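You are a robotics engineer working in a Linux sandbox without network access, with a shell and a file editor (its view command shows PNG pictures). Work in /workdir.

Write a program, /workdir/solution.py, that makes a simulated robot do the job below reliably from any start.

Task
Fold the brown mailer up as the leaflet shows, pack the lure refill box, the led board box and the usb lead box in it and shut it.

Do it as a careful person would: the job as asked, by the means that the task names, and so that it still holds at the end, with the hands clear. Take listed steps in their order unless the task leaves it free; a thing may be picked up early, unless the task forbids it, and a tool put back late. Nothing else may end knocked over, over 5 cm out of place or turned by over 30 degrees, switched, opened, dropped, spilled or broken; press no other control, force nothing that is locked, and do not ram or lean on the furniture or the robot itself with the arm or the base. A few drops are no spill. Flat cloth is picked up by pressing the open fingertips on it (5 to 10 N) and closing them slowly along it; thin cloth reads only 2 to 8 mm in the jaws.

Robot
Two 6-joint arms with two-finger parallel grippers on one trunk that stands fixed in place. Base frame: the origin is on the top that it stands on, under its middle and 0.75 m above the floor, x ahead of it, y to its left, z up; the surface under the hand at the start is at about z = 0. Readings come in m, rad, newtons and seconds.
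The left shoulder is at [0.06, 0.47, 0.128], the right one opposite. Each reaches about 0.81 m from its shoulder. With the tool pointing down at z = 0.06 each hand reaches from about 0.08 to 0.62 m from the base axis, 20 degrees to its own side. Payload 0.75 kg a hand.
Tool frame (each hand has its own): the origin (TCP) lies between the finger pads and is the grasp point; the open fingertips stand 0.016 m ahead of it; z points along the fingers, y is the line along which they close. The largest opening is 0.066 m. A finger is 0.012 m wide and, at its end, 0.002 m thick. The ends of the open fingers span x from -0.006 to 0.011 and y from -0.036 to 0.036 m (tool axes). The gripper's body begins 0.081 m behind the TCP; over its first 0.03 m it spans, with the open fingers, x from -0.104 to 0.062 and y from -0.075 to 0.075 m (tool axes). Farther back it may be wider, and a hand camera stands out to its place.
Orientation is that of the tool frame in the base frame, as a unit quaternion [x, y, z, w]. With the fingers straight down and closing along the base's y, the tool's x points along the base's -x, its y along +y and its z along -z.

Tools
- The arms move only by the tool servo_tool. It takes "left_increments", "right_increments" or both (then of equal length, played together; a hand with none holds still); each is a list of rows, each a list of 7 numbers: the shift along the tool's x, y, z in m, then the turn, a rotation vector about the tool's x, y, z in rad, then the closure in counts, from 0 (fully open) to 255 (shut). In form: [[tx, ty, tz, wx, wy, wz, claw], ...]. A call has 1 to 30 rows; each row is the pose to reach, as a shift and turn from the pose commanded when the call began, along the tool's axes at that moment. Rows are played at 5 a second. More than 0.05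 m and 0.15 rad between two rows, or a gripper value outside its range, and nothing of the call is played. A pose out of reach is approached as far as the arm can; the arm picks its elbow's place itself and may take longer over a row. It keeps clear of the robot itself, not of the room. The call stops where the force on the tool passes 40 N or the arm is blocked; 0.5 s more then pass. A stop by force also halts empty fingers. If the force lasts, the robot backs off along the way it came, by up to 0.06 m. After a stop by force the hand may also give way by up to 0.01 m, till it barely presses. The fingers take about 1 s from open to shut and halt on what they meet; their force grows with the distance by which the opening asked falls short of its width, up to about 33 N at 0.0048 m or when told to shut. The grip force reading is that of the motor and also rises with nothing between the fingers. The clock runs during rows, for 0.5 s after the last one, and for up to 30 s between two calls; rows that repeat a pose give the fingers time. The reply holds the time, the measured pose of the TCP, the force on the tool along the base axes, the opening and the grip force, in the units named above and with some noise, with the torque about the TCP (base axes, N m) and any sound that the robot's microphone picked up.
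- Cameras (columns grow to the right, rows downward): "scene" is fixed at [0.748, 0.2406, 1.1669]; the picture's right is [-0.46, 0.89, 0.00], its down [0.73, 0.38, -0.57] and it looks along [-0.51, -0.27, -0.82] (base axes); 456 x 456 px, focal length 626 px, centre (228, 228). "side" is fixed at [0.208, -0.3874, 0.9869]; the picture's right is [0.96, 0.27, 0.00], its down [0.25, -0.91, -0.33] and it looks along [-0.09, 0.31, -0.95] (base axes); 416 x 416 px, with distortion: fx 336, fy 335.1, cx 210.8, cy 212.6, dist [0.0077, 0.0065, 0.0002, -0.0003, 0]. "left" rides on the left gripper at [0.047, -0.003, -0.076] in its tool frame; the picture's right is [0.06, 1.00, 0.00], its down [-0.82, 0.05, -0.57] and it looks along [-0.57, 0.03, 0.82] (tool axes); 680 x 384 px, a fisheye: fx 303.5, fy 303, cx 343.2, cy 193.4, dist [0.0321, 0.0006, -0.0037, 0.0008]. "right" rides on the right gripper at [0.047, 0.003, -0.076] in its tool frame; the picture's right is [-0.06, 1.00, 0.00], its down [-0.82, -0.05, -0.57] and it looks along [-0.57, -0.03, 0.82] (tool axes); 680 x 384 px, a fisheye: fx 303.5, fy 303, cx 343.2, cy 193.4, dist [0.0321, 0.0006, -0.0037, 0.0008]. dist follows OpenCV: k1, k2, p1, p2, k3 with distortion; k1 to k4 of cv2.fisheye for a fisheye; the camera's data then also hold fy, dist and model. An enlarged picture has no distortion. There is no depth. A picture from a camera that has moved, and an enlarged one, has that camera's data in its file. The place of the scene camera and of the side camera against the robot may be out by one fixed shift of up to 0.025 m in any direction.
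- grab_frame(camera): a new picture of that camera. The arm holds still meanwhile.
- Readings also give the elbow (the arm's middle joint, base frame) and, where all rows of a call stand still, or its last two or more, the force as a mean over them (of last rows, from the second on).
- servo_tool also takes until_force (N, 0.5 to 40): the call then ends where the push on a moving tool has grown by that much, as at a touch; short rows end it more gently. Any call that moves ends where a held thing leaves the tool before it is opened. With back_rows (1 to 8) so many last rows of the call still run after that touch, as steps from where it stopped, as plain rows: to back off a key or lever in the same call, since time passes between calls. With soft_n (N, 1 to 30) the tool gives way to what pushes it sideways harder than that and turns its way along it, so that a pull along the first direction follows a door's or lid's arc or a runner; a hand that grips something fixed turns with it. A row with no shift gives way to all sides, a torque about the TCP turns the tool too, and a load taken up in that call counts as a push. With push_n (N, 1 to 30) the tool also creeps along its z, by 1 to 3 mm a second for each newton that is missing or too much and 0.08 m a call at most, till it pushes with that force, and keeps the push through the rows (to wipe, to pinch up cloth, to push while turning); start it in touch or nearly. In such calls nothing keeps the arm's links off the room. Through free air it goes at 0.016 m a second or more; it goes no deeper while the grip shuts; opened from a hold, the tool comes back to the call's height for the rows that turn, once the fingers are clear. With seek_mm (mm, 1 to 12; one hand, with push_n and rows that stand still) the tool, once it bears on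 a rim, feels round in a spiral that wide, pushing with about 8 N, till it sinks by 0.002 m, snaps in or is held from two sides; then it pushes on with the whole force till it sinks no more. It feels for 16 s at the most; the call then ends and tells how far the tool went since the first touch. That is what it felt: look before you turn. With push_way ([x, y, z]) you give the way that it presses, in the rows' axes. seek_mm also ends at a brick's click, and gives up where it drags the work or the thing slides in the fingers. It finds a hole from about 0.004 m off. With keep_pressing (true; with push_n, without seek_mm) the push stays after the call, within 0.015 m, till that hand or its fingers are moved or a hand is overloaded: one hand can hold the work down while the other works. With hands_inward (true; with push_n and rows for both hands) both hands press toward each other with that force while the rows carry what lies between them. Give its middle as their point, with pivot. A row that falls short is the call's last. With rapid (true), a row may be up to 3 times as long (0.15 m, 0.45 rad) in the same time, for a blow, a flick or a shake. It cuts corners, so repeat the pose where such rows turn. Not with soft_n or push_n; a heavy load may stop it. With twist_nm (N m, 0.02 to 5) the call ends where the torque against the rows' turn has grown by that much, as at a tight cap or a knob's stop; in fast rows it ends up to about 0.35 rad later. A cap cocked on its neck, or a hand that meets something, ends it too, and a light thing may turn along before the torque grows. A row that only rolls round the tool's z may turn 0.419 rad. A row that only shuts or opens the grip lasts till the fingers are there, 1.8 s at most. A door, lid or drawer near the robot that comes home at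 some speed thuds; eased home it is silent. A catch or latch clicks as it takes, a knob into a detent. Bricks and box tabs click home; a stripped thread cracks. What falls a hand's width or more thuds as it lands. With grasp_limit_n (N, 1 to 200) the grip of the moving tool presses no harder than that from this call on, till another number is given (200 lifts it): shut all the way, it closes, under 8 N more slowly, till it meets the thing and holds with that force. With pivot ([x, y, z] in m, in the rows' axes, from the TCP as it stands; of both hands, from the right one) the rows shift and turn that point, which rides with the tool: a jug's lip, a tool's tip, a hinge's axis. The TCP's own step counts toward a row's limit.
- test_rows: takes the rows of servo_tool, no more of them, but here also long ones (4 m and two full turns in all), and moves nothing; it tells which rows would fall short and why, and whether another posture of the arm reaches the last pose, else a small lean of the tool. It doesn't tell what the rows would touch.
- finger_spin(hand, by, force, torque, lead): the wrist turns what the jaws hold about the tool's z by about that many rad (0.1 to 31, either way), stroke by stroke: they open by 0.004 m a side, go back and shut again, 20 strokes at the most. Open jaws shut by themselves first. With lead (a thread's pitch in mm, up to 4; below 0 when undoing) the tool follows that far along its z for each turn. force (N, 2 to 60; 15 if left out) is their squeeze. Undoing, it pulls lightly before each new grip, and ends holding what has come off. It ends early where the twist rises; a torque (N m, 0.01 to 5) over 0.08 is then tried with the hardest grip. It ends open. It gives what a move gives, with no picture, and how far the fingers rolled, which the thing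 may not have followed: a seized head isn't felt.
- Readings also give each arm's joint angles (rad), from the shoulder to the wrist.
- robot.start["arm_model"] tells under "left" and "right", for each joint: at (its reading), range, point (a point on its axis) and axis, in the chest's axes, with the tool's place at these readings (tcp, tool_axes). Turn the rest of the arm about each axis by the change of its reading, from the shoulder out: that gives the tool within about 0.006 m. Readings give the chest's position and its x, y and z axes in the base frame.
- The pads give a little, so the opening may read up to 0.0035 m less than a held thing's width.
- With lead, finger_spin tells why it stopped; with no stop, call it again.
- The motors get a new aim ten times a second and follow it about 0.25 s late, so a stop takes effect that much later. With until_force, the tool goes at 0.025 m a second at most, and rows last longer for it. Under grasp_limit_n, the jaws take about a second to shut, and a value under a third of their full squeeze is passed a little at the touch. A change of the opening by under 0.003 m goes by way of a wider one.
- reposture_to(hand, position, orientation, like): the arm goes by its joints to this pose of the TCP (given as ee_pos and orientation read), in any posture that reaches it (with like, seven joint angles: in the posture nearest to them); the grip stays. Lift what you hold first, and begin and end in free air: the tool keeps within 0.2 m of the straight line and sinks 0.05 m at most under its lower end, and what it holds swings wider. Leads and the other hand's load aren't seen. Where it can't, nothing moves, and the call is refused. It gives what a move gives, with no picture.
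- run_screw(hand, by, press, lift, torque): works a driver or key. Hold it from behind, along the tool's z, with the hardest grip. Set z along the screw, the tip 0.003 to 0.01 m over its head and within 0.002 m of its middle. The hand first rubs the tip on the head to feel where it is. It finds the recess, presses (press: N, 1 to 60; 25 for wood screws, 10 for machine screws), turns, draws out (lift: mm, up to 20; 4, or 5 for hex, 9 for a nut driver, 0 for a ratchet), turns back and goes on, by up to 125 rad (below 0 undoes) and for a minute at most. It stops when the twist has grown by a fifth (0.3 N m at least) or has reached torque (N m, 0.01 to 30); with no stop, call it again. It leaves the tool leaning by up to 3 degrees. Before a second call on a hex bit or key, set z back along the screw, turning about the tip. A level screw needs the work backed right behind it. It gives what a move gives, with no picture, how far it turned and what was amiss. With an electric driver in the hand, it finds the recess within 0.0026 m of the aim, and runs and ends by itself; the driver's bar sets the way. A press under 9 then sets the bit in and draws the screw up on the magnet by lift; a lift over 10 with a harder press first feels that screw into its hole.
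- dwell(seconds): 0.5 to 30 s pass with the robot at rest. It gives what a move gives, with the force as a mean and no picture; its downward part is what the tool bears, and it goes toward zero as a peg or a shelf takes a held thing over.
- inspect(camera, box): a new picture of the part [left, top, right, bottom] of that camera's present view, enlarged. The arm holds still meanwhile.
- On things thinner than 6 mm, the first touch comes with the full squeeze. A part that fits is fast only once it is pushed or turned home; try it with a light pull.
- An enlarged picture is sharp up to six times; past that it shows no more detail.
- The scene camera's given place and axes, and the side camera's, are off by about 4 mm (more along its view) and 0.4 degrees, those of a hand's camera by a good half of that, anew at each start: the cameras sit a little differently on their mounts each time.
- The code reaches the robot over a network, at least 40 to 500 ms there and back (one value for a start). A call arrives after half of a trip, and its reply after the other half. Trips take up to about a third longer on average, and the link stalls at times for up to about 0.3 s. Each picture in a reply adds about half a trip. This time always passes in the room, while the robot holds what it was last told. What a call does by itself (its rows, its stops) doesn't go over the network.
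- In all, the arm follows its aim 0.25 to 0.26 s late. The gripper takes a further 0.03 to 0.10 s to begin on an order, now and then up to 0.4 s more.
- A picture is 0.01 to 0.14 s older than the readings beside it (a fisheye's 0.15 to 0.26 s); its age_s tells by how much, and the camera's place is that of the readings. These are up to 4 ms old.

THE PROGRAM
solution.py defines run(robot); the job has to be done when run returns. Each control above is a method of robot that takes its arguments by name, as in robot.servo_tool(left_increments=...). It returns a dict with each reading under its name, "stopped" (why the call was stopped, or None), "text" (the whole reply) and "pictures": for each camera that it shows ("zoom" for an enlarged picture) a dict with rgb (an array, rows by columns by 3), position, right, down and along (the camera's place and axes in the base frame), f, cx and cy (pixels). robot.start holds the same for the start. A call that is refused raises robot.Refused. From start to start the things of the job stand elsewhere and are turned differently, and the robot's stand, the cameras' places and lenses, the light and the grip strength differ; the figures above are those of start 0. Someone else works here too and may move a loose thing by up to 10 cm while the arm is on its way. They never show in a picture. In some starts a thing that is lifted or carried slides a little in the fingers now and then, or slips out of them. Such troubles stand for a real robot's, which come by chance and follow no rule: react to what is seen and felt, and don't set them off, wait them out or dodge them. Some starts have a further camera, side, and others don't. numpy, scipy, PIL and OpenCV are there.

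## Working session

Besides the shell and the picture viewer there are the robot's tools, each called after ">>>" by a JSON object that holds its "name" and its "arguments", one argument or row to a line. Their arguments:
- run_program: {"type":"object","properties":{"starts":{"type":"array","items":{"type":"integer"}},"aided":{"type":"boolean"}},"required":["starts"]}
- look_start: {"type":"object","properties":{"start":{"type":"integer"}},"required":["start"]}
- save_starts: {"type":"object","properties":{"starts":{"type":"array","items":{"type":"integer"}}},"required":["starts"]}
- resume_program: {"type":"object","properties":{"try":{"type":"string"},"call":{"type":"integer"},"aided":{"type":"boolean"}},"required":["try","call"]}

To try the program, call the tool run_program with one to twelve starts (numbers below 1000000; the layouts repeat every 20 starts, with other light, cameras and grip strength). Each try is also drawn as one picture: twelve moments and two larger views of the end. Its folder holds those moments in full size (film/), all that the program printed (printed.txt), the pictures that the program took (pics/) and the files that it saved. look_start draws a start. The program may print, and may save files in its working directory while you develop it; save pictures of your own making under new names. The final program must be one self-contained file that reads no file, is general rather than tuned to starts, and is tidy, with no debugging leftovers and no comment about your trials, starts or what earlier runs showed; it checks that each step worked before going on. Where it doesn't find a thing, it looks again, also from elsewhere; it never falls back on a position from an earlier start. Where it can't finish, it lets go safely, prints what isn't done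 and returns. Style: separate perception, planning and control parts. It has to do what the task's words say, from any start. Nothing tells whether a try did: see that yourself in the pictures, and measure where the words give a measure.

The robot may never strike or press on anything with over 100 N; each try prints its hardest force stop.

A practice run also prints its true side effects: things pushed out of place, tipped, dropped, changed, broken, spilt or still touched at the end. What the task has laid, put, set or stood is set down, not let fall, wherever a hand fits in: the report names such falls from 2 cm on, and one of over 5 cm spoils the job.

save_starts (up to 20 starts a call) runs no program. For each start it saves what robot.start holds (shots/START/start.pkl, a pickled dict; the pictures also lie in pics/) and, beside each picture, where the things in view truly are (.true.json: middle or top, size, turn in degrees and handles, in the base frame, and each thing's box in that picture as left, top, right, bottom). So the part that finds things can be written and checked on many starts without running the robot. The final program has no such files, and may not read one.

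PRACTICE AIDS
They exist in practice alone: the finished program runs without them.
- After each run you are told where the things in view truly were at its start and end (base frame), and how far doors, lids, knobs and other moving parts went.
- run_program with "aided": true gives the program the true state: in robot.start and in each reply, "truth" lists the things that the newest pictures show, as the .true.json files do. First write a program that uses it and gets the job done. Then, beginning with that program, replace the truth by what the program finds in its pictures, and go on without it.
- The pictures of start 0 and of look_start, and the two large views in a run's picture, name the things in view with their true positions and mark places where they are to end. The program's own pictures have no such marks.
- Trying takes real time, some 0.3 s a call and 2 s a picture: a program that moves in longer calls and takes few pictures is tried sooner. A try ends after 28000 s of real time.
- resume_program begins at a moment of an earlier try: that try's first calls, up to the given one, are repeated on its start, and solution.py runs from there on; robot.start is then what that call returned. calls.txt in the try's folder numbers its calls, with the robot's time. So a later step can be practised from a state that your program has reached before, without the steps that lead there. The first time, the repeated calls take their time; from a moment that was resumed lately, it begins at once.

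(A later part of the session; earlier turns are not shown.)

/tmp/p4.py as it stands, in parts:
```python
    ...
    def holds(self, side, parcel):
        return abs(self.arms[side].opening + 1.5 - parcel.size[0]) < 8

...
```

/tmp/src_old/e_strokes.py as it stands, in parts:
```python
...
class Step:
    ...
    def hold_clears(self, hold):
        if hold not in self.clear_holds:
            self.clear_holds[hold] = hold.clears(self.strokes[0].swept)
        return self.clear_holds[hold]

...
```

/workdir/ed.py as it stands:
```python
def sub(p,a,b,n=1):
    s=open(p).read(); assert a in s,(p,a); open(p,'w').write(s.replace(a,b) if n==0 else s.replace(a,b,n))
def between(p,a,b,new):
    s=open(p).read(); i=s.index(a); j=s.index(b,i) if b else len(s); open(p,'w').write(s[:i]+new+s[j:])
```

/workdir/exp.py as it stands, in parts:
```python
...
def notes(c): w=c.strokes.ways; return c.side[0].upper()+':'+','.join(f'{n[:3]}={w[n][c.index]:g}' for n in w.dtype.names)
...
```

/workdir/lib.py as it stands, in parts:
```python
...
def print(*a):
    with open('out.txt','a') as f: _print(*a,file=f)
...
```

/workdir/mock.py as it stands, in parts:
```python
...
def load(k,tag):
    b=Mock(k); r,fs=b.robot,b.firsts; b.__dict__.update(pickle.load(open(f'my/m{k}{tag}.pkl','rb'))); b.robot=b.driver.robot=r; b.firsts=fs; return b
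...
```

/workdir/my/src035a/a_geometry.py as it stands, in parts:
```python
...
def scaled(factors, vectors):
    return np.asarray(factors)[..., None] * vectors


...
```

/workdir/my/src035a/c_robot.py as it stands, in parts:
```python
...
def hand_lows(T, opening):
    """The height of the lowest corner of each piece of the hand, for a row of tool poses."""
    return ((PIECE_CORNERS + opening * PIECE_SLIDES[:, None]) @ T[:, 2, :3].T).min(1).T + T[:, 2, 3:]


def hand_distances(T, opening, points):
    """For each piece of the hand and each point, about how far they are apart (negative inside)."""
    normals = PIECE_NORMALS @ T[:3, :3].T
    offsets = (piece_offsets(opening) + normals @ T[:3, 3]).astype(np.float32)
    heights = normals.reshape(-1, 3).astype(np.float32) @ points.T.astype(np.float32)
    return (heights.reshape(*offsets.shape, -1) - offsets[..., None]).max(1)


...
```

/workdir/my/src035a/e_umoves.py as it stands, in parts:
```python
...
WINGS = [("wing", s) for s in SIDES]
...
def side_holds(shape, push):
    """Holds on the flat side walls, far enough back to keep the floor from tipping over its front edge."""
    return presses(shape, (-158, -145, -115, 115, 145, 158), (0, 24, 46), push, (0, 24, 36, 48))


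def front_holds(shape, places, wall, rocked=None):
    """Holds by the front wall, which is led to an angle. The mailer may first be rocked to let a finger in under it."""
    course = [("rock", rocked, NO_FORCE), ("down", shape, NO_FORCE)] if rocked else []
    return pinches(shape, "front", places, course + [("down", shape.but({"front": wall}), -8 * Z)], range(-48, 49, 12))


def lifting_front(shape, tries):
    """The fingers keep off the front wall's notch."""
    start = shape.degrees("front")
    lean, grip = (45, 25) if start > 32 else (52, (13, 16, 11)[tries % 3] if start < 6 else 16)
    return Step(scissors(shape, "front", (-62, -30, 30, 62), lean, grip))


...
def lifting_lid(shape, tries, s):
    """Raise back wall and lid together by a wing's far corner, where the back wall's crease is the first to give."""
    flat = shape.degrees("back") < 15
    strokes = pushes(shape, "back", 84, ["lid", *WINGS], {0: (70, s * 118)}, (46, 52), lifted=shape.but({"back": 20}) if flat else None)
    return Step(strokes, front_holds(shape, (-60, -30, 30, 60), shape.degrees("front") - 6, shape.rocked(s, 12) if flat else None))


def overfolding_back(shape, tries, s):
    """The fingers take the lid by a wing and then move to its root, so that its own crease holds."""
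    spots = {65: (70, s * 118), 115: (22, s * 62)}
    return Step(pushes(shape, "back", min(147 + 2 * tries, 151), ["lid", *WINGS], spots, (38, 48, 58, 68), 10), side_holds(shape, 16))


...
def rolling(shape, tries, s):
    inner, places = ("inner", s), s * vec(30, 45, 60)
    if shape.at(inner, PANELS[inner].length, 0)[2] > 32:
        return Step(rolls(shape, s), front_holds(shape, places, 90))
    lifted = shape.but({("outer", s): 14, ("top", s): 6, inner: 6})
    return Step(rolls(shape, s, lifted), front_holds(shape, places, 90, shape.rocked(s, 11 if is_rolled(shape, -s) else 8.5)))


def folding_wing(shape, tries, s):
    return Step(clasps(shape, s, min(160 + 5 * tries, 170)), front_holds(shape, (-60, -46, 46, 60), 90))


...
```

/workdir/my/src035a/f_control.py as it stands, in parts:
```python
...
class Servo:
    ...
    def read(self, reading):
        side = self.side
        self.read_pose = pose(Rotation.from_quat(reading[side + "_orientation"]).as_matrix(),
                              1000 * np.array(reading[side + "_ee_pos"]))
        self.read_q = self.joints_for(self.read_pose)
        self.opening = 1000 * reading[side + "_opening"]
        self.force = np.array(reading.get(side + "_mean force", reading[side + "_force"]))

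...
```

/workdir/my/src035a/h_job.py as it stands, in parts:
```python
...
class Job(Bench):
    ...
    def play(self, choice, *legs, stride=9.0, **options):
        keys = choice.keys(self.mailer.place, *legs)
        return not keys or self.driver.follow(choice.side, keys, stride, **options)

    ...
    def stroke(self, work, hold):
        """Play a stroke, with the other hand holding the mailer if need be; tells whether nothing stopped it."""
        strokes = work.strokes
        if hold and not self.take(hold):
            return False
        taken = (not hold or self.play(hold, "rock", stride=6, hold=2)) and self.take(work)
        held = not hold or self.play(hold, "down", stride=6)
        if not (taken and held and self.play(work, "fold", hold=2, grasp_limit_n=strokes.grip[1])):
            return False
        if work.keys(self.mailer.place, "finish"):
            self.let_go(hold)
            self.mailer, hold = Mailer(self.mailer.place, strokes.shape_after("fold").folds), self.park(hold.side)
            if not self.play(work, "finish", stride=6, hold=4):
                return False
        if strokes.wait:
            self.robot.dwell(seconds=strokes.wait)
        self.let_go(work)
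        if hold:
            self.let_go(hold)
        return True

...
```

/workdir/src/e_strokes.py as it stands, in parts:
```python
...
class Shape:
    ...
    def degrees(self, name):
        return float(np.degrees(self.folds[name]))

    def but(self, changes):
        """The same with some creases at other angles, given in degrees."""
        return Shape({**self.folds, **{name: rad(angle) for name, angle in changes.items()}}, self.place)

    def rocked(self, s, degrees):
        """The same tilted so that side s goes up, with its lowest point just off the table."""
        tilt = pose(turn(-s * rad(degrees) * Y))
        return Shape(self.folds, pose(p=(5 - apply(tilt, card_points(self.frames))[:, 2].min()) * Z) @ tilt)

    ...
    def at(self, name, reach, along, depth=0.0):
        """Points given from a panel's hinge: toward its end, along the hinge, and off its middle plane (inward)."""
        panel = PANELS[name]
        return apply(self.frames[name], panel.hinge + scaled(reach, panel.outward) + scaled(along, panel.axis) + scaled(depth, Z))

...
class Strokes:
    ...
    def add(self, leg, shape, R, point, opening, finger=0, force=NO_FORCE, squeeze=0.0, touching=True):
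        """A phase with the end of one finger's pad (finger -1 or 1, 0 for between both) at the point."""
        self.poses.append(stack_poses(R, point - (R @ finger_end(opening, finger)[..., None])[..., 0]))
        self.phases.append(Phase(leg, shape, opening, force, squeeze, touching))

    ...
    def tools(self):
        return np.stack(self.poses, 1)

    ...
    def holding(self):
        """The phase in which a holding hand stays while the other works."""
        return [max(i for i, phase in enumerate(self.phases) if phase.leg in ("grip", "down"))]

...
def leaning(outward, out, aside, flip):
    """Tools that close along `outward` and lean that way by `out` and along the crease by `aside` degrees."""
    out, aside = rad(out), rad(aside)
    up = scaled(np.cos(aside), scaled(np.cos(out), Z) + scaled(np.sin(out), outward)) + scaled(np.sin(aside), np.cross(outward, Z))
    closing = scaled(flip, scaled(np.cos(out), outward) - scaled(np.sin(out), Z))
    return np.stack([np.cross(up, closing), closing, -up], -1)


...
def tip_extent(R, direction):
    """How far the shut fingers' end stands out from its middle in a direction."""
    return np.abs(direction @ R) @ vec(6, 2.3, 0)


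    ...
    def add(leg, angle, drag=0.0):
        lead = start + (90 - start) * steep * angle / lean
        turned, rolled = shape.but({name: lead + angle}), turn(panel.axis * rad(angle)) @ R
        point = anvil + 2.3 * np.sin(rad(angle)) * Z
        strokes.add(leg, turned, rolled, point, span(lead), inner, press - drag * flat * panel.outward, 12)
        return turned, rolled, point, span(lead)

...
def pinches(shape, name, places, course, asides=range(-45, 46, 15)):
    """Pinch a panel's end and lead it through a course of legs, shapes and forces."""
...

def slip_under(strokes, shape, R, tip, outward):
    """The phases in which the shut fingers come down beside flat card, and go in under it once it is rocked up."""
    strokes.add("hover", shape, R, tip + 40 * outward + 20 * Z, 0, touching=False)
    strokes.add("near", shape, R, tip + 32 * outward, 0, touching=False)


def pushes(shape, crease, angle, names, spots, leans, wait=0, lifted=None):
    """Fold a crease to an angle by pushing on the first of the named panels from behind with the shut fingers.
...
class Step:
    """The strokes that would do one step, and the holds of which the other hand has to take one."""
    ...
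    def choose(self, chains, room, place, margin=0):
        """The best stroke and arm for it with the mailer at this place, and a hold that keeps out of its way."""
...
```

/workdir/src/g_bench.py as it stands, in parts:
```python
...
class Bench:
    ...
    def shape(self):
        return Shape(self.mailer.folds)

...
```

```bash
cd /workdir; cut -c1-220 runs/036_start8/out.txt
```

```text
== cal call 2 t=4 cpu=1 |  | [206, -16, 2] -109 t0
 plan ('lift', 'front') 0.12 R:alo=62,asi=0,fli=1 1s
  [5] glance sh1.00 mv [-1.6  0.3  0. ]
[8] grip r tip [-60.1 -57.5   1.4] err [ 3.4 22.2 -2.9] F [-8. -5. 13.] op 61.2
[9] fold r tip [-61.9 -47.9  22.4] err [ 1.9 20.1 -7. ] F [10.  4. 20.] op 53.2
    snap 10 | FW=14 | [231, -25, 2] -111 t0
  [13] glance sh0.96 mv [-2.3 22.4 -2.4] FW~1
== FW=12 call 13 t=34 cpu=3 | FW=14 | [229, -23, 2] -111 t0
 plan ('lift', 'front') 0.01 R:alo=30,asi=0,fli=1 0s
  [15] glance sh1.00 mv [0.8 1.8 0. ]
[18] grip r tip [-28.7 -86.1   1.6] err [ 3.   1.  -1.4] F [-11.  -5.  13.] op 56.7
[19] fold r tip [-28.9 -72.8  26.1] err [ 2.6  3.  -0.8] F [15. -3. 24.] op 53.8
    snap 20 | FW=67 | [232, -24, 2] -111 t0
  [23] glance sh0.94 mv [-2.1  3.1  0.2] FW~1
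== FW=32 call 23 t=50 cpu=4 | FW=33 | [234, -23, 2] -111 t0
 plan ('lift', 'front') 0.02 R:alo=30,asi=0,fli=1 0s
  [25] glance sh1.00 mv [0.4 1.5 0.2]
[28] grip r tip [-29.5 -74.7   1.8] err [ 2.2  5.2 -1.2] F [-9. -2. 11.] op 36.7
[29] fold r tip [-27.4 -65.6  16.9] err [ 4.   4.7 -6.6] F [12. -3. 21.] op 36.0
    snap 30 | FW=98 | [235, -25, 2] -110 t0
  [33] glance sh0.85 mv [-0.8  3.3  0.1] FW~1
== FW=50 call 33 t=69 cpu=5 | FW=52 | [238, -25, 2] -111 t0
 plan ('lift', 'front') 0.0 R:alo=-30,asi=0,fli=1 0s
  [35] glance sh0.80 mv [ 2.3  0.8 -0. ]
[38] grip r tip [ 31.5 -67.4   2.1] err [ 3.3  4.9 -0.9] F [-8. -1. 10.] op 21.9
[39] fold r tip [ 31.2 -54.9   3.3] err [ 2.8  0.9 -1.4] F [10. -8. 23.] op 2.1
    snap 40 | FW=126 | [239, -25, 2] -110 t0
  [43] glance sh0.94 mv [-1.9  5.4 -0.2] FW~1
== FW=67 call 43 t=89 cpu=6 | FW=68 | [243, -26, 2] -111 t0
 plan ('overfold', 'front') 0.0 R:alo=-45,asi=0,fli=1 0s
  [45] glance sh0.85 mv [ 1.  -0.7 -0.1]
[48] fold r tip [ 46.5 -34.3   8.5] err [ 3.  -2.  -0.1] F [ 7. -8. 22.] op 21.2
    snap 49 | FW=138 LFE=-7 RFE=-7 | [243, -26, 2] -111 t0
  [53] glance sh0.92 mv [-0.9  4.3  0.3] FW~1
== FW=83 call 53 t=120 cpu=7 | FW=82 | [247, -26, 2] -111 t0
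 plan ('lift', 'back') 0.23 R:azi=45,lea=46,rol=90,fol=0 L:alo=-60,asi=0,fli=-1 0s
  [57] glance sh0.84 mv [ 2.  -1.7  0.2]
[59] grip l tip [ 61.4 -62.4  43.1] err [-0.3 -0.4 -1. ] F [-2. -0.  2.] op 2.3
[60] rock l tip [ 49.2 -60.1  98.4] err [-1.8  2.  -7.6] F [6. 4. 0.] op 2.1
[62] down l tip [ 58.2 -65.6  42.1] err [-3.5  1.  -1.2] F [3. 3. 8.] op 2.2
[63] fold r tip [116.3  81.3 135.1] err [-0.4  2.5  2.1] F [-3.  4. -0.] op 0.0
    snap 64 | BW=4 FW=121 L=3 RFE=-3 RLW=4 ROW=2 | [229, -16, 42] -110 t46
  [69] glance sh0.87 mv [-4.4 -2.5  0.8] BW~0
== FW=75 call 69 t=160 cpu=10 | FW=75 | [245, -21, 2] -110 t0
 plan ('overfold', 'front') 0.0 R:alo=-45,asi=0,fli=1 0s
  [72] glance sh0.83 mv [-1.5  0.8 -0. ]
[75] fold r tip [ 45.4 -26.9   9.5] err [ 2.  -1.8  0. ] F [ 4. -8. 20.] op 26.7
    snap 76 | FW=138 LFE=-7 RFE=-7 | [247, -23, 2] -110 t0
  [80] glance sh0.95 mv [0.8 5.9 0.3] FW~1
== FW=83 call 80 t=195 cpu=11 | FW=83 | [250, -24, 2] -109 t0
 plan ('lift', 'back') 0.23 R:azi=45,lea=46,rol=315,fol=0 L:alo=-60,asi=0,fli=-1 0s
  [84] glance sh0.84 mv [ 2.3 -1.7 -0. ]
[86] grip l tip [ 62.1 -59.8  47.2] err [0.5 2.  3. ] F [-2. -1. -0.] op 2.4
[87] rock l tip [ 47.9 -58.6  97. ] err [-3.   3.3 -9. ] F [ 6.  3. -0.] op 2.4
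[89] down l tip [ 58.1 -64.6  44.3] err [-3.6  1.8  0.9] F [2. 2. 9.] op 2.3
[90] fold r tip [118.3  76.2 135.8] err [-1.   1.8  3.3] F [-3.  4. -0.] op 0.0
    snap 91 | FW=75 RLW=3 | [250, -18, 2] -107 t0
  [96] glance sh0.88 mv [-4.5 -1.1  1.8] BW~0
== FW=75 call 96 t=238 cpu=14 | FW=75 RLW=3 | [250, -19, 2] -108 t0
 plan ('lift', 'back') 0.23 R:azi=45,lea=46,rol=315,fol=0 L:alo=60,asi=0,fli=-1 0s
  [100] glance sh0.79 mv [-1.  -1.  -0.2]
[102] grip l tip [-61.1 -67.9  41. ] err [-2.6 -0.4 -2. ] F [ 4.  2. -0.] op 1.9
[103] rock l tip [-68.7 -67.2  76.8] err [-2.6  0.3 -3.2] F [ 4.  3. -1.] op 1.9
[105] down l tip [-61.7 -74.2  39.9] err [-3.3 -2.2 -1.7] F [5. 3. 5.] op 1.9
[106] fold r tip [119.8  75.9 135.2] err [0.4 1.5 2.8] F [-3.  4. -1.] op 0.0
    snap 107 | BW=4 FW=118 LOW=2 L=2 RLW=8 | [226, -10, 45] -108 t49
  [112] glance sh0.78 mv [-2.6 -5.6 -0.1] BAD RLW=0/5 BW~0
== FW=70 call 112 t=272 cpu=16 | BW=4? FW=70 RLW=5 | [244, -15, 2] -108 t0
 plan ('lift', 'back') 0.25 R:azi=45,lea=46,rol=315,fol=0 L:alo=30,asi=0,fli=-1 0s
  [116] glance sh0.88 mv [ 1.  -2.2  0.2] BAD RLW=0/5
[118] grip l tip [-27.2 -71.1  41.9] err [1.1 0.2 0. ] F [-0. -0. -1.] op 2.1
[119] rock l tip [-39.3 -71.4  82.5] err [-2.7  0.1 -2.6] F [ 5.  2. -1.] op 2.1
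[121] down l tip [-31.1 -77.4  39.5] err [-2.7 -1.6 -0.5] F [6. 3. 6.] op 2.4
[122] fold r tip [118.9  76.4 134.7] err [-0.5  2.1  2.2] F [-3.  5. -1.] op 0.0
    snap 123 | BW=2 FW=106 LOW=2 RLW=7 | [227, -3, 42] -106 t45
  [128] glance sh0.89 mv [-9.2 -1.6  3.3] BAD RLW=0/5 BW~0
== FW=65 call 128 t=305 cpu=18 | FW=66 RLW=5 | [244, -5, 2] -104 t0
 plan ('overfold', 'front') 0.0 R:alo=-45,asi=0,fli=1 0s
  [131] glance sh0.70 mv [-4.   1.4  0.1]
[134] fold r tip [ 45.4 -35.9   8.3] err [ 1.8 -3.7  0.7] F [ 4. -6. 20.] op 17.5
    snap 135 | FW=139 LFE=-6 RFE=-6 RLW=5? | [245, -5, 2] -104 t0
  [139] glance sh0.86 mv [-3.1  5.9  0.1] FW~1
== FW=84 call 139 t=344 cpu=19 | FW=84 RLW=5? | [249, -5, 2] -104 t0
Traceback (most recent call last):
  File "/workdir/exp.py", line 85, in run
    try: f(robot)
         ~^^^^^^^
  File "solution.py", line 6, in run
    b.work_off(b.agenda.walls)
    ~~~~~~~~~~^^^^^^^^^^^^^^^^
  File "/workdir/exp.py", line 58, in work_off
    return Job.work_off(b,d)
           ~~~~~~~~~~~~^^^^^
  File "/workdir/src/h_job.py", line 126, in work_off
    while moves := due(self.shape):
                   ~~~^^^^^^^^^^^^
  File "/workdir/exp.py", line 56, in d
    if m and m[0].name==b.stuck: raise Trouble('dev: stuck')
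                                 ^^^^^^^^^^^^^^^^^^^^^^^^^^^
dev.Trouble: dev: stuck
```

```bash
cd /workdir; cut -c1-220 runs/036_start4/out.txt | tail -62
```

```text
[74] grip r tip [-42.  -61.1  43. ] err [-0.2  1.  -1.1] F [ 0.  0. -0.] op 2.2
  [78] glance sh0.94 mv [-0.2  0.7 -0.6] FW~1
 plan ('lift', 'back') 0.23 R:azi=135,lea=46,rol=315,fol=0 L:alo=-60,asi=0,fli=1 4s
  [82] glance sh0.83 mv [ 1.9 -0.5  0.1]
[84] grip l tip [ 57.  -63.7  46.4] err [-1.4 -0.6  2.4] F [ 5. -5. -0.] op 2.2
[85] rock l tip [ 66.5 -65.9  75.7] err [ 0.1 -2.7 -5.2] F [-5.  6. -0.] op 2.2
[87] down l tip [ 57.7 -72.2  44.5] err [-0.6 -4.6  1.5] F [-6.  5.  9.] op 2.6
[88] fold r tip [-122.8   81.7  131.1] err [-4.9  2.9 -1. ] F [2. 4. 0.] op 0.0
    snap 89 | BW=5 FW=120 LLW=6 L=3 RFE=-3 ROW=2 | [306, -82, 43] 162 t47
  [94] glance sh0.85 mv [ 2.  -2.6 -0.5] BW~0
== FW=72 call 94 t=221 cpu=16 | BW=5? FW=72 | [300, -99, 2] 162 t0
 plan ('lift', 'back') 0.23 R:azi=135,lea=46,rol=315,fol=0 L:alo=-60,asi=0,fli=1 0s
  [98] glance sh0.77 mv [-0.  -1.2 -0.2]
[100] grip l tip [ 57.9 -71.2  43.6] err [-0.4 -1.6  1.2] F [ 4. -4.  0.] op 2.4
[101] rock l tip [ 65.3 -72.4  77.3] err [-0.6 -2.7 -2.1] F [-4.  5. -1.] op 2.4
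[103] down l tip [ 59.4 -79.2  41.4] err [ 1.1 -5.2  0.6] F [-4.  4.  6.] op 2.4
[104] fold r tip [-122.    79.8  132.8] err [-4.1  0.9  0.7] F [2. 4. 0.] op 0.0
    snap 105 | BW=4 FW=112 LLW=4 L=3 RFE=-2 ROW=2 | [306, -76, 44] 162 t48
  [110] glance sh0.83 mv [ 2.6 -5.7  0. ] BW~0
== FW=67 call 110 t=254 cpu=18 | FW=66 | [299, -94, 2] 162 t0
 plan ('overfold', 'front') 0.5 R:alo=45,asi=16,fli=1 0s
  [113] glance sh0.89 mv [-0.9  2.6  0.2]
[116] fold r tip [-46.9 -28.2  11.3] err [0.1 2.8 2.2] F [-2. -9. 11.] op 17.8
    snap 117 | FW=138 LFE=-4 RFE=-4 | [297, -101, 2] 162 t0
  [121] glance sh0.92 mv [ 0.5 10.3 -0.6] FW~1
== FW=82 call 121 t=289 cpu=19 | FW=82 | [295, -104, 2] 162 t0
 plan ('lift', 'back') 0.23 R:azi=135,lea=46,rol=315,fol=0 L:alo=-60,asi=0,fli=1 0s
  [125] glance sh0.82 mv [ 0.8 -0.2 -0.1]
[127] grip l tip [ 59.6 -63.4  41.5] err [ 1.3 -1.1 -2.6] F [ 5. -5. -0.] op 1.8
[128] rock l tip [ 67.5 -64.8  75.2] err [ 1.3 -2.5 -5.9] F [-4.  6. -0.] op 1.8
[130] down l tip [ 60.7 -72.   40.4] err [ 2.4 -5.1 -2.8] F [-6.  7.  6.] op 2.0
[131] fold r tip [-118.2   79.9  131.2] err [-0.4  1.  -0.9] F [ 4.  4. -0.] op 0.1
    snap 132 | BW=5 FW=123 LLW=4 L=4 RFE=-3 ROW=2 | [304, -80, 44] 162 t47
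  [137] glance sh0.91 mv [ 0.1 -8.   0.8] BW~0
== FW=76 call 137 t=325 cpu=21 | BW=5? FW=77 | [298, -96, 2] 162 t0
 plan ('lift', 'back') 0.23 R:azi=135,lea=46,rol=315,fol=0 L:alo=-60,asi=0,fli=1 0s
  [141] glance sh0.79 mv [-0.1 -0.7 -0.2]
[143] grip l tip [ 58.2 -68.4  43.6] err [-0.  -1.7  0.3] F [-2.  0.  6.] op 2.3
[144] rock l tip [ 66.1 -68.1  78.1] err [ 0.  -1.4 -2.1] F [-4.  5. -1.] op 2.3
[146] down l tip [ 59.2 -75.   42. ] err [ 0.8 -3.8  0.1] F [-6.  6.  5.] op 2.2
[147] fold r tip [-119.5   80.1  131.6] err [-1.8  1.1 -0.6] F [ 4.  4. -0.] op 0.1
    snap 148 | BW=4 FW=117 LLW=4 L=3 RFE=-3 ROW=3 | [304, -74, 44] 162 t49
  [153] glance sh0.92 mv [ 1.1 -4.5  0.3] BW~0
== FW=69 call 153 t=357 cpu=23 | BW=4? FW=69 | [298, -91, 2] 162 t0
Traceback (most recent call last):
  File "/workdir/exp.py", line 85, in run
    try: f(robot)
         ~^^^^^^^
  File "solution.py", line 6, in run
    b.work_off(b.agenda.walls)
    ~~~~~~~~~~^^^^^^^^^^^^^^^^
  File "/workdir/exp.py", line 58, in work_off
    return Job.work_off(b,d)
           ~~~~~~~~~~~~^^^^^
  File "/workdir/src/h_job.py", line 126, in work_off
    while moves := due(self.shape):
                   ~~~^^^^^^^^^^^^
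  File "/workdir/exp.py", line 56, in d
    if m and m[0].name==b.stuck: raise Trouble('dev: stuck')
                                 ^^^^^^^^^^^^^^^^^^^^^^^^^^^
dev.Trouble: dev: stuck
```

```bash
cd /workdir; cut -c1-200 runs/036_start4/out.txt | head -48
```

```text
== cal call 2 t=5 cpu=1 |  | [269, -150, 2] 112 t0
 plan ('lift', 'front') 0.36 R:alo=-62,asi=0,fli=-1 1s
  [5] glance sh0.94 mv [ 0.5 -1.2 -0.1]
[8] grip r tip [ 60.6 -65.1   2. ] err [-2.9 14.7 -2.3] F [  2. -10.  13.] op 63.3
[9] fold r tip [ 60.9 -56.4  22.3] err [-2.9 11.7 -7.2] F [-2.  3. 19.] op 52.2
    snap 10 | FW=2 | [250, -158, 2] 112 t0
  [13] glance sh0.98 mv [ 0.1 19.1 -0.2] FW~1
==  call 13 t=32 cpu=3 | FW=2 | [250, -158, 2] 112 t0
 plan ('lift', 'front') 0.34 R:alo=-62,asi=0,fli=-1 0s
  [15] glance sh0.97 mv [1.  0.2 0.1]
[18] grip r tip [ 59.5 -64.5   2. ] err [-4.  15.3 -2.3] F [  4. -10.  12.] op 62.8
[19] fold r tip [ 60.5 -57.6  25.9] err [-3.4 10.7 -3.6] F [-5.  6. 26.] op 59.1
    snap 20 | FW=51 | [233, -166, 2] 112 t0
  [23] glance sh0.95 mv [-1.2 18.5  0.1] FW~1
== FW=21 call 23 t=55 cpu=4 | FW=22 | [233, -165, 2] 112 t0
 plan ('lift', 'front') 0.37 R:alo=-62,asi=0,fli=-1 0s
  [25] glance sh1.00 mv [ 0.5  1.7 -0.3]
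[28] grip r tip [ 60.2 -80.5   2.5] err [-3.4  3.2 -0.5] F [ 5. -8. 12.] op 53.5
[29] fold r tip [ 58.7 -65.2  25. ] err [-5.1  7.2 -1.3] F [-3.  0. 26.] op 48.7
    snap 30 | FW=78 | [225, -170, 2] 110 t0
  [33] glance sh0.85 mv [-0.4  6.7  0.1] FW~1
== FW=38 call 33 t=72 cpu=4 | FW=39 | [225, -168, 2] 112 t0
 plan ('lift', 'front') 0.4 R:alo=-30,asi=-16,fli=-1 0s
  [35] glance sh0.83 mv [-0.8  1.  -0.2]
[38] grip r tip [ 30.  -73.1   2.5] err [-1.8  4.7 -1.7] F [ 1. -1. 12.] op 32.9
[39] fold r tip [ 28.7 -51.4   3.6] err [-3.2  5.  -2.6] F [ 2. -4. 23.] op 2.5
    snap 40 | FW=127 | [221, -169, 2] 112 t0
  [43] glance sh0.93 mv [ 5.2  4.2 -0.2] FW~1
== FW=67 call 43 t=92 cpu=5 | FW=68 | [220, -167, 2] 112 t0
 plan ('overfold', 'front') 0.35 R:alo=-45,asi=0,fli=-1 0s
  [45] glance sh0.87 mv [-1.4  0.3 -0.1]
[48] fold r tip [ 40.3 -26.2   8.2] err [-6.4  6.  -0.5] F [-0. -4. 15.] op 20.0
    snap 49 | FW=120 | [206, -176, 2] 112 t0
  [53] NO sh0.25 mv [ 5.8 -1.2  2.6] BAD FW=73/64 FW~90 LOW~90 LIW~90 RLW~90 RIW~90
  [57] seen sh0.92 mv [-1.9 34.5  1.9] FW~0
== FW=64 call 57 t=127 cpu=8 | FW=64 | [189, -179, 2] 113 t0
 plan ('overfold', 'front') 0.47 R:alo=0,asi=-16,fli=-1 0s
  [59] glance sh0.78 mv [-1.1 -1.7  0.3]
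[62] fold r tip [  0.3 -32.7   8.8] err [-1.6  1.8 -0.2] F [ 1. -8. 19.] op 18.0
    snap 63 | FW=137 LFE=-4 RFE=-4 | [186, -181, 2] 113 t0
  [67] glance sh0.90 mv [ 2.5  8.9 -0.2] FW~1
== FW=83 call 67 t=158 cpu=9 | FW=82 | [181, -182, 2] 113 t0
 slide R:alo=40,asi=0,fli=1 [ 183.3 -182.3  113.5] -> [ 303.3 -102.3  163.5] 7
  [69] NO sh0.68 mv [0.3 1.7 0.3]
  [72] glance sh0.89 mv [-0.1  1.5  0. ]
[74] grip r tip [-42.  -61.1  43. ] err [-0.2  1.  -1.1] F [ 0.  0. -0.] op 2.2
  [78] glance sh0.94 mv [-0.2  0.7 -0.6] FW~1
 plan ('lift', 'back') 0.23 R:azi=135,lea=46,rol=315,fol=0 L:alo=-60,asi=0,fli=1 4s
```

```bash
cd /workdir; cat ed.py; python3 - <<'E'
from ed import *
sub('src/e_strokes.py','''def slip_under(strokes''','''def then_press_floor(strokes, shape, push):
    """Go on from pinches of the front wall: the hand lets go of it and presses on the floor behind it."""
    strokes.phases[-2:] = [phase._replace(leg="shift") for phase in strokes.phases[-2:]]
    R = strokes.poses[-1][:, :3, :3]
    tip = shape.at("front", 0, strokes.ways.along) * X + 8 * Y + scaled(CARD + tip_extent(R, Z), Z)
    for leg, back, share in (("shift", 80, 0), ("shift", 5, 0), ("shift", 0, 0.2), ("shift", 0, 1), ("leave", 5, 0), ("leave", 80, 0)):
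        strokes.add(leg, shape, R, tip - back * R[..., 2], 0, force=-share * push * Z)
    return strokes


def slip_under(strokes''')
sub('src/e_strokes.py','if phase.leg in ("grip", "down"))]','if phase.leg in ("grip", "down", "shift"))]')
sub('src/h_job.py','held = not hold or self.play(hold, "down", stride=6)','held = not hold or self.play(hold, "down", stride=6) and self.play(hold, "shift", stride=12)')
between('src/e_umoves.py','def front_holds','def lifting_front','''def front_holds(shape, places, rocked=None, lead=True):
    """Holds by the front wall, which is led upright. The mailer may first be rocked to let a finger in under it."""
    course = [("rock", rocked, NO_FORCE), ("down", shape, NO_FORCE)] if rocked else []
    return pinches(shape, "front", places, course + [("down", shape.but({"front": 90}), -8 * Z)] * lead, range(-48, 49, 12))


''')
between('src/e_umoves.py','    flat = shape.degrees("back") < 15','def overfolding_back','''    spots = {0: (70, s * 118)}
    if shape.degrees("back") >= 15:
        return Step(pushes(shape, "back", 84, ["lid", *WINGS], spots, (46, 52)), side_holds(shape, 16))
    strokes = pushes(shape, "back", 78, ["lid", *WINGS], spots, (46, 52), lifted=shape.but({"back": 20}))
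    return Step(strokes, then_press_floor(front_holds(shape, (-60, -30, 30, 60), shape.rocked(s, 12), lead=False), shape, 16))


''')
s=open('src/e_umoves.py').read()
s=s.replace('front_holds(shape, places, 90))','front_holds(shape, places))').replace('front_holds(shape, places, 90, shape','front_holds(shape, places, shape').replace('front_holds(shape, (-60, -46, 46, 60), 90)','front_holds(shape, (-60, -46, 46, 60))')
open('src/e_umoves.py','w').write(s)
E
grep -n "front_holds\|def overfolding_back" src/*.py | cut -c1-170; cat mock.py | head -60
```

```text
def sub(p,a,b,n=1):
    s=open(p).read(); assert a in s,(p,a); open(p,'w').write(s.replace(a,b) if n==0 else s.replace(a,b,n))
def between(p,a,b,new):
    s=open(p).read(); i=s.index(a); j=s.index(b,i) if b else len(s); open(p,'w').write(s[:i]+new+s[j:])
src/e_umoves.py:15:def front_holds(shape, places, rocked=None, lead=True):
src/e_umoves.py:38:    return Step(strokes, then_press_floor(front_holds(shape, (-60, -30, 30, 60), shape.rocked(s, 12), lead=False), shape, 16))
src/e_umoves.py:41:def overfolding_back(shape, tries, s):
src/e_umoves.py:60:        return Step(rolls(shape, s), front_holds(shape, places))
src/e_umoves.py:62:    return Step(rolls(shape, s, lifted), front_holds(shape, places, shape.rocked(s, 11 if is_rolled(shape, -s) else 8.5)))
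src/e_umoves.py:66:    return Step(clasps(shape, s, min(160 + 5 * tries, 170)), front_holds(shape, (-60, -46, 46, 60)))
"""offline: plan the whole job on ideal kinematics.  python3 mock.py 0 1 2"""
from exp import *
import exp,harness,sys
exp.log=harness.log=dev.print=log=builtins.print
ROOMS={**pickle.load(open('my/rooms0.pkl','rb')),**pickle.load(open('my/rooms1.pkl','rb'))}
class FakeDriver(Driver):
    def __init__(s,robot):
        Driver.__init__(s,robot); s.t=0
    def play(s,side,rows,free=False,**o):
        a=s.arms[side]; c=a.commands(rows); s.t+=.2*len(c)+.8; a.command=c[-1][1]
        if joint_room(np.array([r.q for r in rows])).min()<-.15: log('   OUT OF RANGE',side)
        a.aim=a.read_q=rows[-1].q; a.grip,a.push,a.squeeze=rows[-1][1:]; a.opening=a.grip; return True
class R:
    n=0
    def __init__(s,k): s.start=pickle.load(open(f'shots/{k}/start.pkl','rb'))
    def dwell(s,seconds): pass
class Mock(Job):
    def __init__(b,k):
        Job.__init__(b,R(k)); b.driver=FakeDriver(b.robot); b.arms=b.driver.arms; T=truth_of(k); b.T=T
        b.mailer=b.seen=Mailer(tpose(T['brown mailer'])); b.room=Room(b.mailer.place,tpose(T['spares board']) if 'spares board' in T else ROOMS[k][0],ROOMS[k][1],b.first_hands); b.slid=0; b.costs=[]
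        for s in SHOULDERS: b.driver.swing(s,[b.parked(s)],OPEN)
    def glance(b,*a): b.seen=b.mailer; b.driver.t+=1; return True
    def observe(b,*a): b.park(*SHOULDERS); b.seen=b.mailer
    def locate(b,p,near):
        if p.name in b.T: return pose(p=12*Z)@tpose(b.T[p.name])@planar(0,0,np.pi/2)
        return pose(p=12*Z)@b.room.board@planar(0,88*(PARCELS.index(p)-1),np.pi/2)
    def shoot(b,*a): return None
    def prepare(b,moves):
        t=time.process_time(); mv,p=Job.prepare(b,moves); b.costs.append(round(p.cost,1))
        if V: log(' plan',mv.name,round(p.cost,2),*[notes(c) for c in p[1:] if c],f'{time.process_time()-t:.0f}s t={b.driver.t:.0f}')
        return mv,p
    def slide(b,grip,places):
        b.slid+=1
        if V: log(' slide',notes(grip),xyt(places[0]),'->',xyt(places[-1]),len(places))
        Job.slide(b,grip,places)
    def travel(b,goals,*a):
        t=time.process_time(); r=Job.travel(b,goals,*a)
        if not r and V: log('  no travel',list(goals),a,round(time.process_time()-t))
        return r
V=os.environ.get('V')
def fake_finder(): dev.find_parcel=lambda views,parcel,near,*a: Found(1,near)
def save(b,f):
    r=b.robot; b.robot=b.driver.robot=None; fs=b.firsts; b.firsts=None; pickle.dump(b.__dict__,open(f,'wb')); b.robot=b.driver.robot=r; b.firsts=fs
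def load(k,tag):
    b=Mock(k); r,fs=b.robot,b.firsts; b.__dict__.update(pickle.load(open(f'my/m{k}{tag}.pkl','rb'))); b.robot=b.driver.robot=r; b.firsts=fs; return b
if __name__=='__main__':
  import mock
  for k in map(int,sys.argv[1:]):
    b=mock.Mock(k); t=time.process_time(); r='ok'
    fake_finder()
    try:
        b.work_off(b.agenda.walls); save(b,f'my/m{k}w.pkl'); b.costs.append(f'|{b.slid}|')
        for p in PARCELS: b.pack(p)
        b.costs.append(f'|{b.slid}|'); b.work_off(b.agenda.lid)
    except Trouble as e: r='TROUBLE '+str(e)+' | '+believed(b.mailer)
    save(b,f'my/m{k}.pkl')
    log(k,r,xyt(b.mailer.place),'slides',b.slid,f'sim {b.driver.t:.0f} cpu {time.process_time()-t:.0f}',*b.costs,flush=True)
```

```bash
cd /workdir; cat > t6.py <<'E'
from exp import *
import exp,harness
exp.log=harness.log=dev.print=log=builtins.print
for run,n in(('036_start8',53),('036_start4',121)):
    b,tr=pickle.load(open(f'runs/{run}/st/{n}.pkl','rb'))
    for s in SIDES:
        st=lifting_lid(b.shape,0,s); p=st.choose(b.chains,b.room,b.mailer.place)
        print(run,s,p and (round(p.cost,2),notes(p.work),notes(p.hold)), sum(st.hold_clears(i) for i in range(len(st.holds.ways))),len(st.holds.ways))
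E
timeout 200 python3 t6.py
```

```text
036_start8 -1 None 0 72
036_start8 1 None 0 72
036_start4 -1 None 0 72
036_start4 1 None 0 72
```

```bash
cd /workdir; cat t5.py | head -40
```

```text
from mock import *
def why(st,n=6):
  C=Counter()
  for i in range(0,len(st.ways),1+len(st.ways)//150):
    for k,(T,ph) in enumerate(zip(st.tools[i],st.phases)):
        pts,pan=ph.shape.cloud; g=hand_distances(T,ph.opening,pts)
        if ph.touching: g[:4,st.touches[pan]]=np.inf
        lo=hand_lows(T[None],ph.opening)[0]
        if lo[4:].min()<8 or lo.min()<-2.5: C[f'{k}{ph.leg} table']+=1
        for x in {f"{k}{ph.leg} {'ffffPPcm'[j]} {NAMES[pan[g[j].argmin()]]}" for j in range(8) if g[j].min()<st.MARGINS[j]}: C[x]+=1
  print('  why',C.most_common(n))
def sounds(st,n=12):
  I=[i for i in np.argsort(st.costs) if st.sound(i)]; print('  sound',len(I),'of',len(st.ways),st.ways.dtype.names,[tuple(float(v) for v in st.ways[i]) for i in I[:n]])
def diag(b,st):
  P=b.mailer.place; print('  room',st.room_left(b.room,P[None]),end='')
  for side,c in b.chains.items():
    W=[w for w in st.playable(st.strokes,c,P) if st.strokes.sound(w.index)]; Wf=[w for w in W if b.room.arm_gap(c,w.joints,w.strokes.openings,True).min()>10]
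    print('  ',side,'work',len(W),len(Wf),[(float(round(w.cost,2)),notes(w)) for w in Wf[:1]],end=' ')
    if st.holds is not None:
      o=b.chains[OTHER[side]]; H=[h for h in st.playable(st.holds,o,P) if st.hold_clears(h.index)]; print('holds',len(H),end=' ')
      if Wf and H:
        body=Body(c,Wf[0].joints[:st.held],st.strokes.openings[:st.held]); g=[body.gaps(Body(o,h.joints[st.holds.holding],st.holds.openings[st.holds.holding])) for h in H]; i=np.argmax([x.min() for x in g]); print('best',notes(H[i]),g[i].round(0),end='')
  print()
def topview(b,size=420):
    im=np.full((size,size,3),255,np.uint8); k=size/1300
    def px(p): p=np.atleast_2d(p); return np.column_stack([(650-p[:,1])*k,(850-p[:,0])*k]).astype(np.int32)
    cv2.polylines(im,[px(b.room.table.outline)],True,(200,200,200),1)
    for n,T in b.mailer.frames().items(): cv2.polylines(im,[px(apply(T,np.column_stack([PANELS[n].outline,0*PANELS[n].outline[:,0]])))],True,(0,0,255) if n=='front' else (30,90,150),1)
    c=vec((-1,-1,0),(-1,1,0),(1,1,0),(1,-1,0))/2
    cv2.polylines(im,[px(apply(b.room.board,c*BOARD_SIZE)),px(apply(b.room.leaflet,c*LEAFLET_SIZE))],True,(0,120,0),1)
    for p,r in((SHOULDERS['left'],PLATE_RADIUS),(SHOULDERS['right'],PLATE_RADIUS),(SHOULDERS['left'],BASE_RADIUS),(SHOULDERS['right'],BASE_RADIUS),(0*X,FOOT_RADIUS)): cv2.circle(im,tuple(px(p)[0].tolist()),int(r*k),(0,0,0),1)
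    return im
```

```bash
cd /workdir; cat >> t5.py <<'E'
def whyhold(step,n=6):
  C=Counter(); st=step.holds; pts,pan=step.swept
  for i in range(0,len(st.ways),1+len(st.ways)//150):
    for k,(T,ph) in enumerate(zip(st.tools[i],st.phases)):
        g=hand_distances(T,ph.opening,pts)
        if ph.touching: g[:4,st.touches[pan]]=np.inf
        lo=hand_lows(T[None],ph.opening)[0]
        if lo[4:].min()<8 or lo.min()<-2.5: C[f'{k}{ph.leg} table']+=1
        for x in {f"{k}{ph.leg} {'ffffPPcm'[j]} {NAMES[pan[g[j].argmin()]]}" for j in range(8) if g[j].min()<st.MARGINS[j]}: C[x]+=1
  print('  whyhold',C.most_common(n))
def state(run,n): return pickle.load(open(glob.glob(f'runs/{run}*/st/{n}.pkl')[0],'rb'))[0]
E
cat > t6.py <<'E'
from t5 import *
b=state('036_start8',53); st=lifting_lid(b.shape,0,1); whyhold(st,14)
E
timeout 200 python3 t6.py
```

```text
  whyhold [('9shift P lid', 29), ('10shift P lid', 29), ('8shift P lid', 28), ('11leave P lid', 28), ('9shift P front', 14), ('10shift P front', 14), ("9shift P ('wing', -1)", 13), ("10shift P ('wing', -1)", 13), ("8shift P ('wing', 1)", 12), ("9shift P ('wing', 1)", 12), ("10shift P ('wing', 1)", 12), ("11leave P ('wing', 1)", 12), ('8shift P front', 12), ('11leave P front', 12)]
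```

```bash
cd /workdir; python3 - <<'E'
from ed import *
sub('src/e_strokes.py','    R = strokes.poses[-1][:, :3, :3]\n    tip = shape.at("front"','    R = leaning(-Y, 20, strokes.ways.aside, strokes.ways.flip)\n    tip = shape.at("front"')
E
cat > t6.py <<'E'
from t5 import *
for run,n in(('036_start8',53),('036_start4',121)):
    b=state(run,n)
    for s in SIDES:
        st=lifting_lid(b.shape,0,s); p=st.choose(b.chains,b.room,b.mailer.place)
        print(run,s,p and (round(p.cost,2),notes(p.work),notes(p.hold)), sum(st.hold_clears(i) for i in range(len(st.holds.ways))),len(st.holds.ways))
        if p: print(np.degrees(np.abs(np.diff(p.hold.joints,axis=0)).max(1)).round())
whyhold(st,8)
E
timeout 200 python3 t6.py
```

```text
036_start8 -1 None 15 72
036_start8 1 (np.float64(0.23), 'R:azi=45,lea=46,rol=90,fol=0', 'L:alo=30,asi=0,fli=-1') 15 72
[ 7.  0. 10. 10.  0.  7. 12.  9.  1.  0.  1.  9.]
036_start4 -1 (np.float64(0.23), 'R:azi=135,lea=46,rol=315,fol=0', 'L:alo=-60,asi=0,fli=-1') 15 72
[ 6.  0. 11. 11.  0.  6. 12.  9.  1.  0.  1.  9.]
036_start4 1 (np.float64(1.87), 'R:azi=0,lea=46,rol=270,fol=0', 'L:alo=-60,asi=0,fli=-1') 15 72
[ 6.  0. 26. 26.  0.  6. 12.  9.  1.  0.  1.  9.]
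  whyhold [('9shift P front', 37), ('10shift P front', 37), ('8shift P front', 26), ('11leave P front', 26), ('9shift table', 16), ('10shift table', 16), ("8shift P ('front ear', 1)", 10), ("9shift P ('front ear', 1)", 10)]
```

>>> {"name": "run_program", "arguments": {
  "starts": [8,4],
  "aided": true
}}

```text
start 8: the program ran to its end; ended at 347 s after 133 calls; force stops 0; side effects: none; picture: runs/037_start8/film.png
truly, at the start (base frame, m): brown mailer middle [0.206, -0.016, 0.002], turned -109.0 degrees; lure refill box middle [0.133, -0.321, 0.02], turned -94.0 degrees; brown mailer inside top [0.21, -0.018, 0.003], turned -109.0 degrees; led board box middle [0.221, -0.322, 0.02], turned -91.0 degrees; usb lead box middle [0.309, -0.322, 0.021], turned -87.0 degrees; spares board middle [0.221, -0.322, 0.006], turned -91.0 degrees; brown mailer right lid wing middle [0.338, -0.172, 0.002], turned to 0.0 degrees (shut 90.0, open 0.0); brown mailer right back ear middle [0.251, -0.153, 0.002], turned to 0.0 degrees (shut 90.0, open 0.0); brown mailer right inner wall middle [0.143, -0.2, 0.002], turned to 0.0 degrees (shut 90.0, open 0.0); brown mailer left inner wall middle [0.269, 0.167, 0.002], turned to 0.0 degrees (shut 90.0, open 0.0); brown mailer right wall top middle [0.154, -0.168, 0.002], turned to 0.0 degrees (shut 90.0, open 0.0); brown mailer right outer wall middle [0.166, -0.135, 0.002], turned to -0.0 degrees (shut 90.0, open 0.0); brown mailer left wall top middle [0.258, 0.135, 0.002], turned to 0.0 degrees (shut 90.0, open 0.0); brown mailer lid middle [0.371, -0.073, 0.002], turned to -0.0 degrees (shut 90.0, open 0.0); brown mailer tuck flap middle [0.449, -0.099, 0.002], turned to -0.0 degrees (shut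 90.0, open 0.0); brown mailer back wall middle [0.29, -0.045, 0.002], turned to -0.0 degrees (shut 90.0, open 0.0)
truly, at the end (base frame, m): brown mailer middle [0.247, -0.009, 0.01], turned -104.0 degrees; lure refill box middle [0.133, -0.321, 0.02], turned -94.0 degrees; brown mailer inside top [0.251, -0.01, 0.011], turned -104.0 degrees; led board box middle [0.221, -0.322, 0.02], turned -91.0 degrees; usb lead box middle [0.309, -0.322, 0.021], turned -87.0 degrees; spares board middle [0.221, -0.322, 0.006], turned -91.0 degrees; brown mailer right inner wall middle [0.201, -0.198, 0.01], turned to 0.0 degrees (shut 90.0, open 0.0); brown mailer right front ear middle [0.165, -0.107, 0.049], turned to -1.2 degrees (shut 90.0, open 0.0); brown mailer right wall top middle [0.209, -0.164, 0.01], turned to 0.0 degrees (shut 90.0, open 0.0); brown mailer right outer wall middle [0.218, -0.131, 0.01], turned to 0.1 degrees (shut 90.0, open 0.0)
truly, parts that move: brown mailer right lid wing turns from 90 (shut) to 0 (open) degrees: 0 at the start, 0 to 20 on the way, 14.7 at the end; brown mailer right back ear turns from 90 (shut) to 0 (open) degrees: 0 at the start, 0 to 0.4 on the way, 0.3 at the end; brown mailer right inner wall turns from 90 (shut) to 0 (open) degrees: 0 at the start, 0 to 0 on the way, 0 at the end; brown mailer left inner wall turns from 90 (shut) to 0 (open) degrees: 0 at the start, 0 to 1.1 on the way, 1 at the end; brown mailer right wall top turns from 90 (shut) to 0 (open) degrees: 0 at the start, -0.1 to 0 on the way, 0 at the end; brown mailer right outer wall turns from 90 (shut) to 0 (open) degrees: -0 at the start, -0.3 to 0.4 on the way, 0.1 at the end; brown mailer left wall top turns from 90 (shut) to 0 (open) degrees: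 0 at the start, 0 to 2 on the way, 0.9 at the end; brown mailer lid turns from 90 (shut) to 0 (open) degrees: -0 at the start, -1.7 to 5 on the way, 0.1 at the end

start 4: the program ran to its end; ended at 125 s after 61 calls; force stops 1, the hardest at 45 N; side effects: none; picture: runs/037_start4/film.png
truly, at the start (base frame, m): brown mailer middle [0.269, -0.15, 0.002], turned 112.0 degrees; lure refill box middle [0.355, 0.206, 0.02], turned 37.0 degrees; brown mailer inside top [0.265, -0.152, 0.003], turned 112.0 degrees; led board box middle [0.298, 0.272, 0.02], turned 40.0 degrees; usb lead box middle [0.241, 0.339, 0.021], turned 44.0 degrees; brown mailer front wall middle [0.35, -0.117, 0.002], turned to 0.0 degrees (shut 90.0, open 0.0); brown mailer right front ear middle [0.305, -0.011, 0.002], turned to -0.0 degrees (shut 90.0, open 0.0); brown mailer right outer wall middle [0.221, -0.035, 0.002], turned to -0.0 degrees (shut 90.0, open 0.0); brown mailer right wall top middle [0.208, -0.002, 0.002], turned to 0.0 degrees (shut 90.0, open 0.0); brown mailer left front ear middle [0.392, -0.224, 0.002], turned to -0.0 degrees (shut 90.0, open 0.0); brown mailer right inner wall middle [0.195, 0.029, 0.002], turned to 0.0 degrees (shut 90.0, open 0.0); brown mailer right back ear middle [0.145, -0.077, 0.002], turned to 0.0 degrees (shut 90.0, open 0.0); brown mailer back wall middle [0.187, -0.184, 0.002], turned to -0.0 degrees (shut 90.0, open 0.0); brown mailer left outer wall middle [0.316, -0.266, 0.002], turned to -0.0 degrees (shut 90.0, open 0.0); brown mailer left wall top middle [0.329, -0.298, 0.002], turned to 0.0 degrees (shut 90.0, open 0.0); spares board middle [0.298, 0.272, 0.006], turned 40.0 degrees
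truly, at the end (base frame, m): brown mailer middle [0.189, -0.182, 0.002], turned 113.0 degrees; lure refill box middle [0.355, 0.206, 0.02], turned 37.0 degrees; brown mailer inside top [0.185, -0.183, 0.003], turned 113.0 degrees; led board box middle [0.298, 0.272, 0.02], turned 40.0 degrees; usb lead box middle [0.241, 0.339, 0.021], turned 44.0 degrees; brown mailer front wall middle [0.267, -0.149, 0.014], turned to 24.4 degrees (shut 90.0, open 0.0); brown mailer left front ear middle [0.311, -0.255, 0.014], turned to 0.3 degrees (shut 90.0, open 0.0); brown mailer right front ear middle [0.222, -0.043, 0.014], turned to 0.3 degrees (shut 90.0, open 0.0); brown mailer left outer wall middle [0.237, -0.297, 0.002], turned to 0.1 degrees (shut 90.0, open 0.0); brown mailer right outer wall middle [0.141, -0.066, 0.002], turned to 0.0 degrees (shut 90.0, open 0.0); brown mailer left wall top middle [0.25, -0.329, 0.002], turned to -0.1 degrees (shut 90.0, open 0.0); brown mailer back wall middle [0.107, -0.216, 0.002], turned to -0.1 degrees (shut 90.0, open 0.0); brown mailer right wall top middle [0.127, -0.034, 0.002], turned to 0.0 degrees (shut 90.0, open 0.0); brown mailer left back ear middle [0.153, -0.321, 0.002], turned to 0.3 degrees (shut 90.0, open 0.0); brown mailer left inner wall middle [0.264, -0.361, 0.002], turned to -0.0 degrees (shut 90.0, open 0.0); brown mailer right back ear middle [0.064, -0.109, 0.002], turned to 0.3 degrees (shut 90.0, open 0.0)
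truly, parts that move: brown mailer front wall turns from 90 (shut) to 0 (open) degrees: 0 at the start, 0 to 52.3 on the way, 24.4 at the end; brown mailer right front ear turns from 90 (shut) to 0 (open) degrees: -0 at the start, -0 to 0.3 on the way, 0.3 at the end; brown mailer right outer wall turns from 90 (shut) to 0 (open) degrees: -0 at the start, -0 to 0.1 on the way, 0 at the end; brown mailer right wall top turns from 90 (shut) to 0 (open) degrees: 0 at the start, 0 to 0 on the way, 0 at the end; brown mailer left front ear turns from 90 (shut) to 0 (open) degrees: -0 at the start, -0 to 0.3 on the way, 0.3 at the end; brown mailer right inner wall turns from 90 (shut) to 0 (open) degrees: 0 at the start, 0 to 0 on the way, -0 at the end; brown mailer right back ear turns from 90 (shut) to 0 (open) degrees: 0 at the start, 0 to 0.3 on the way, 0.3 at the end; brown mailer back wall turns from 90 (shut) to 0 (open) degrees: -0 at the start, -0.2 to 1.6 on the way, -0.1 at the end
```

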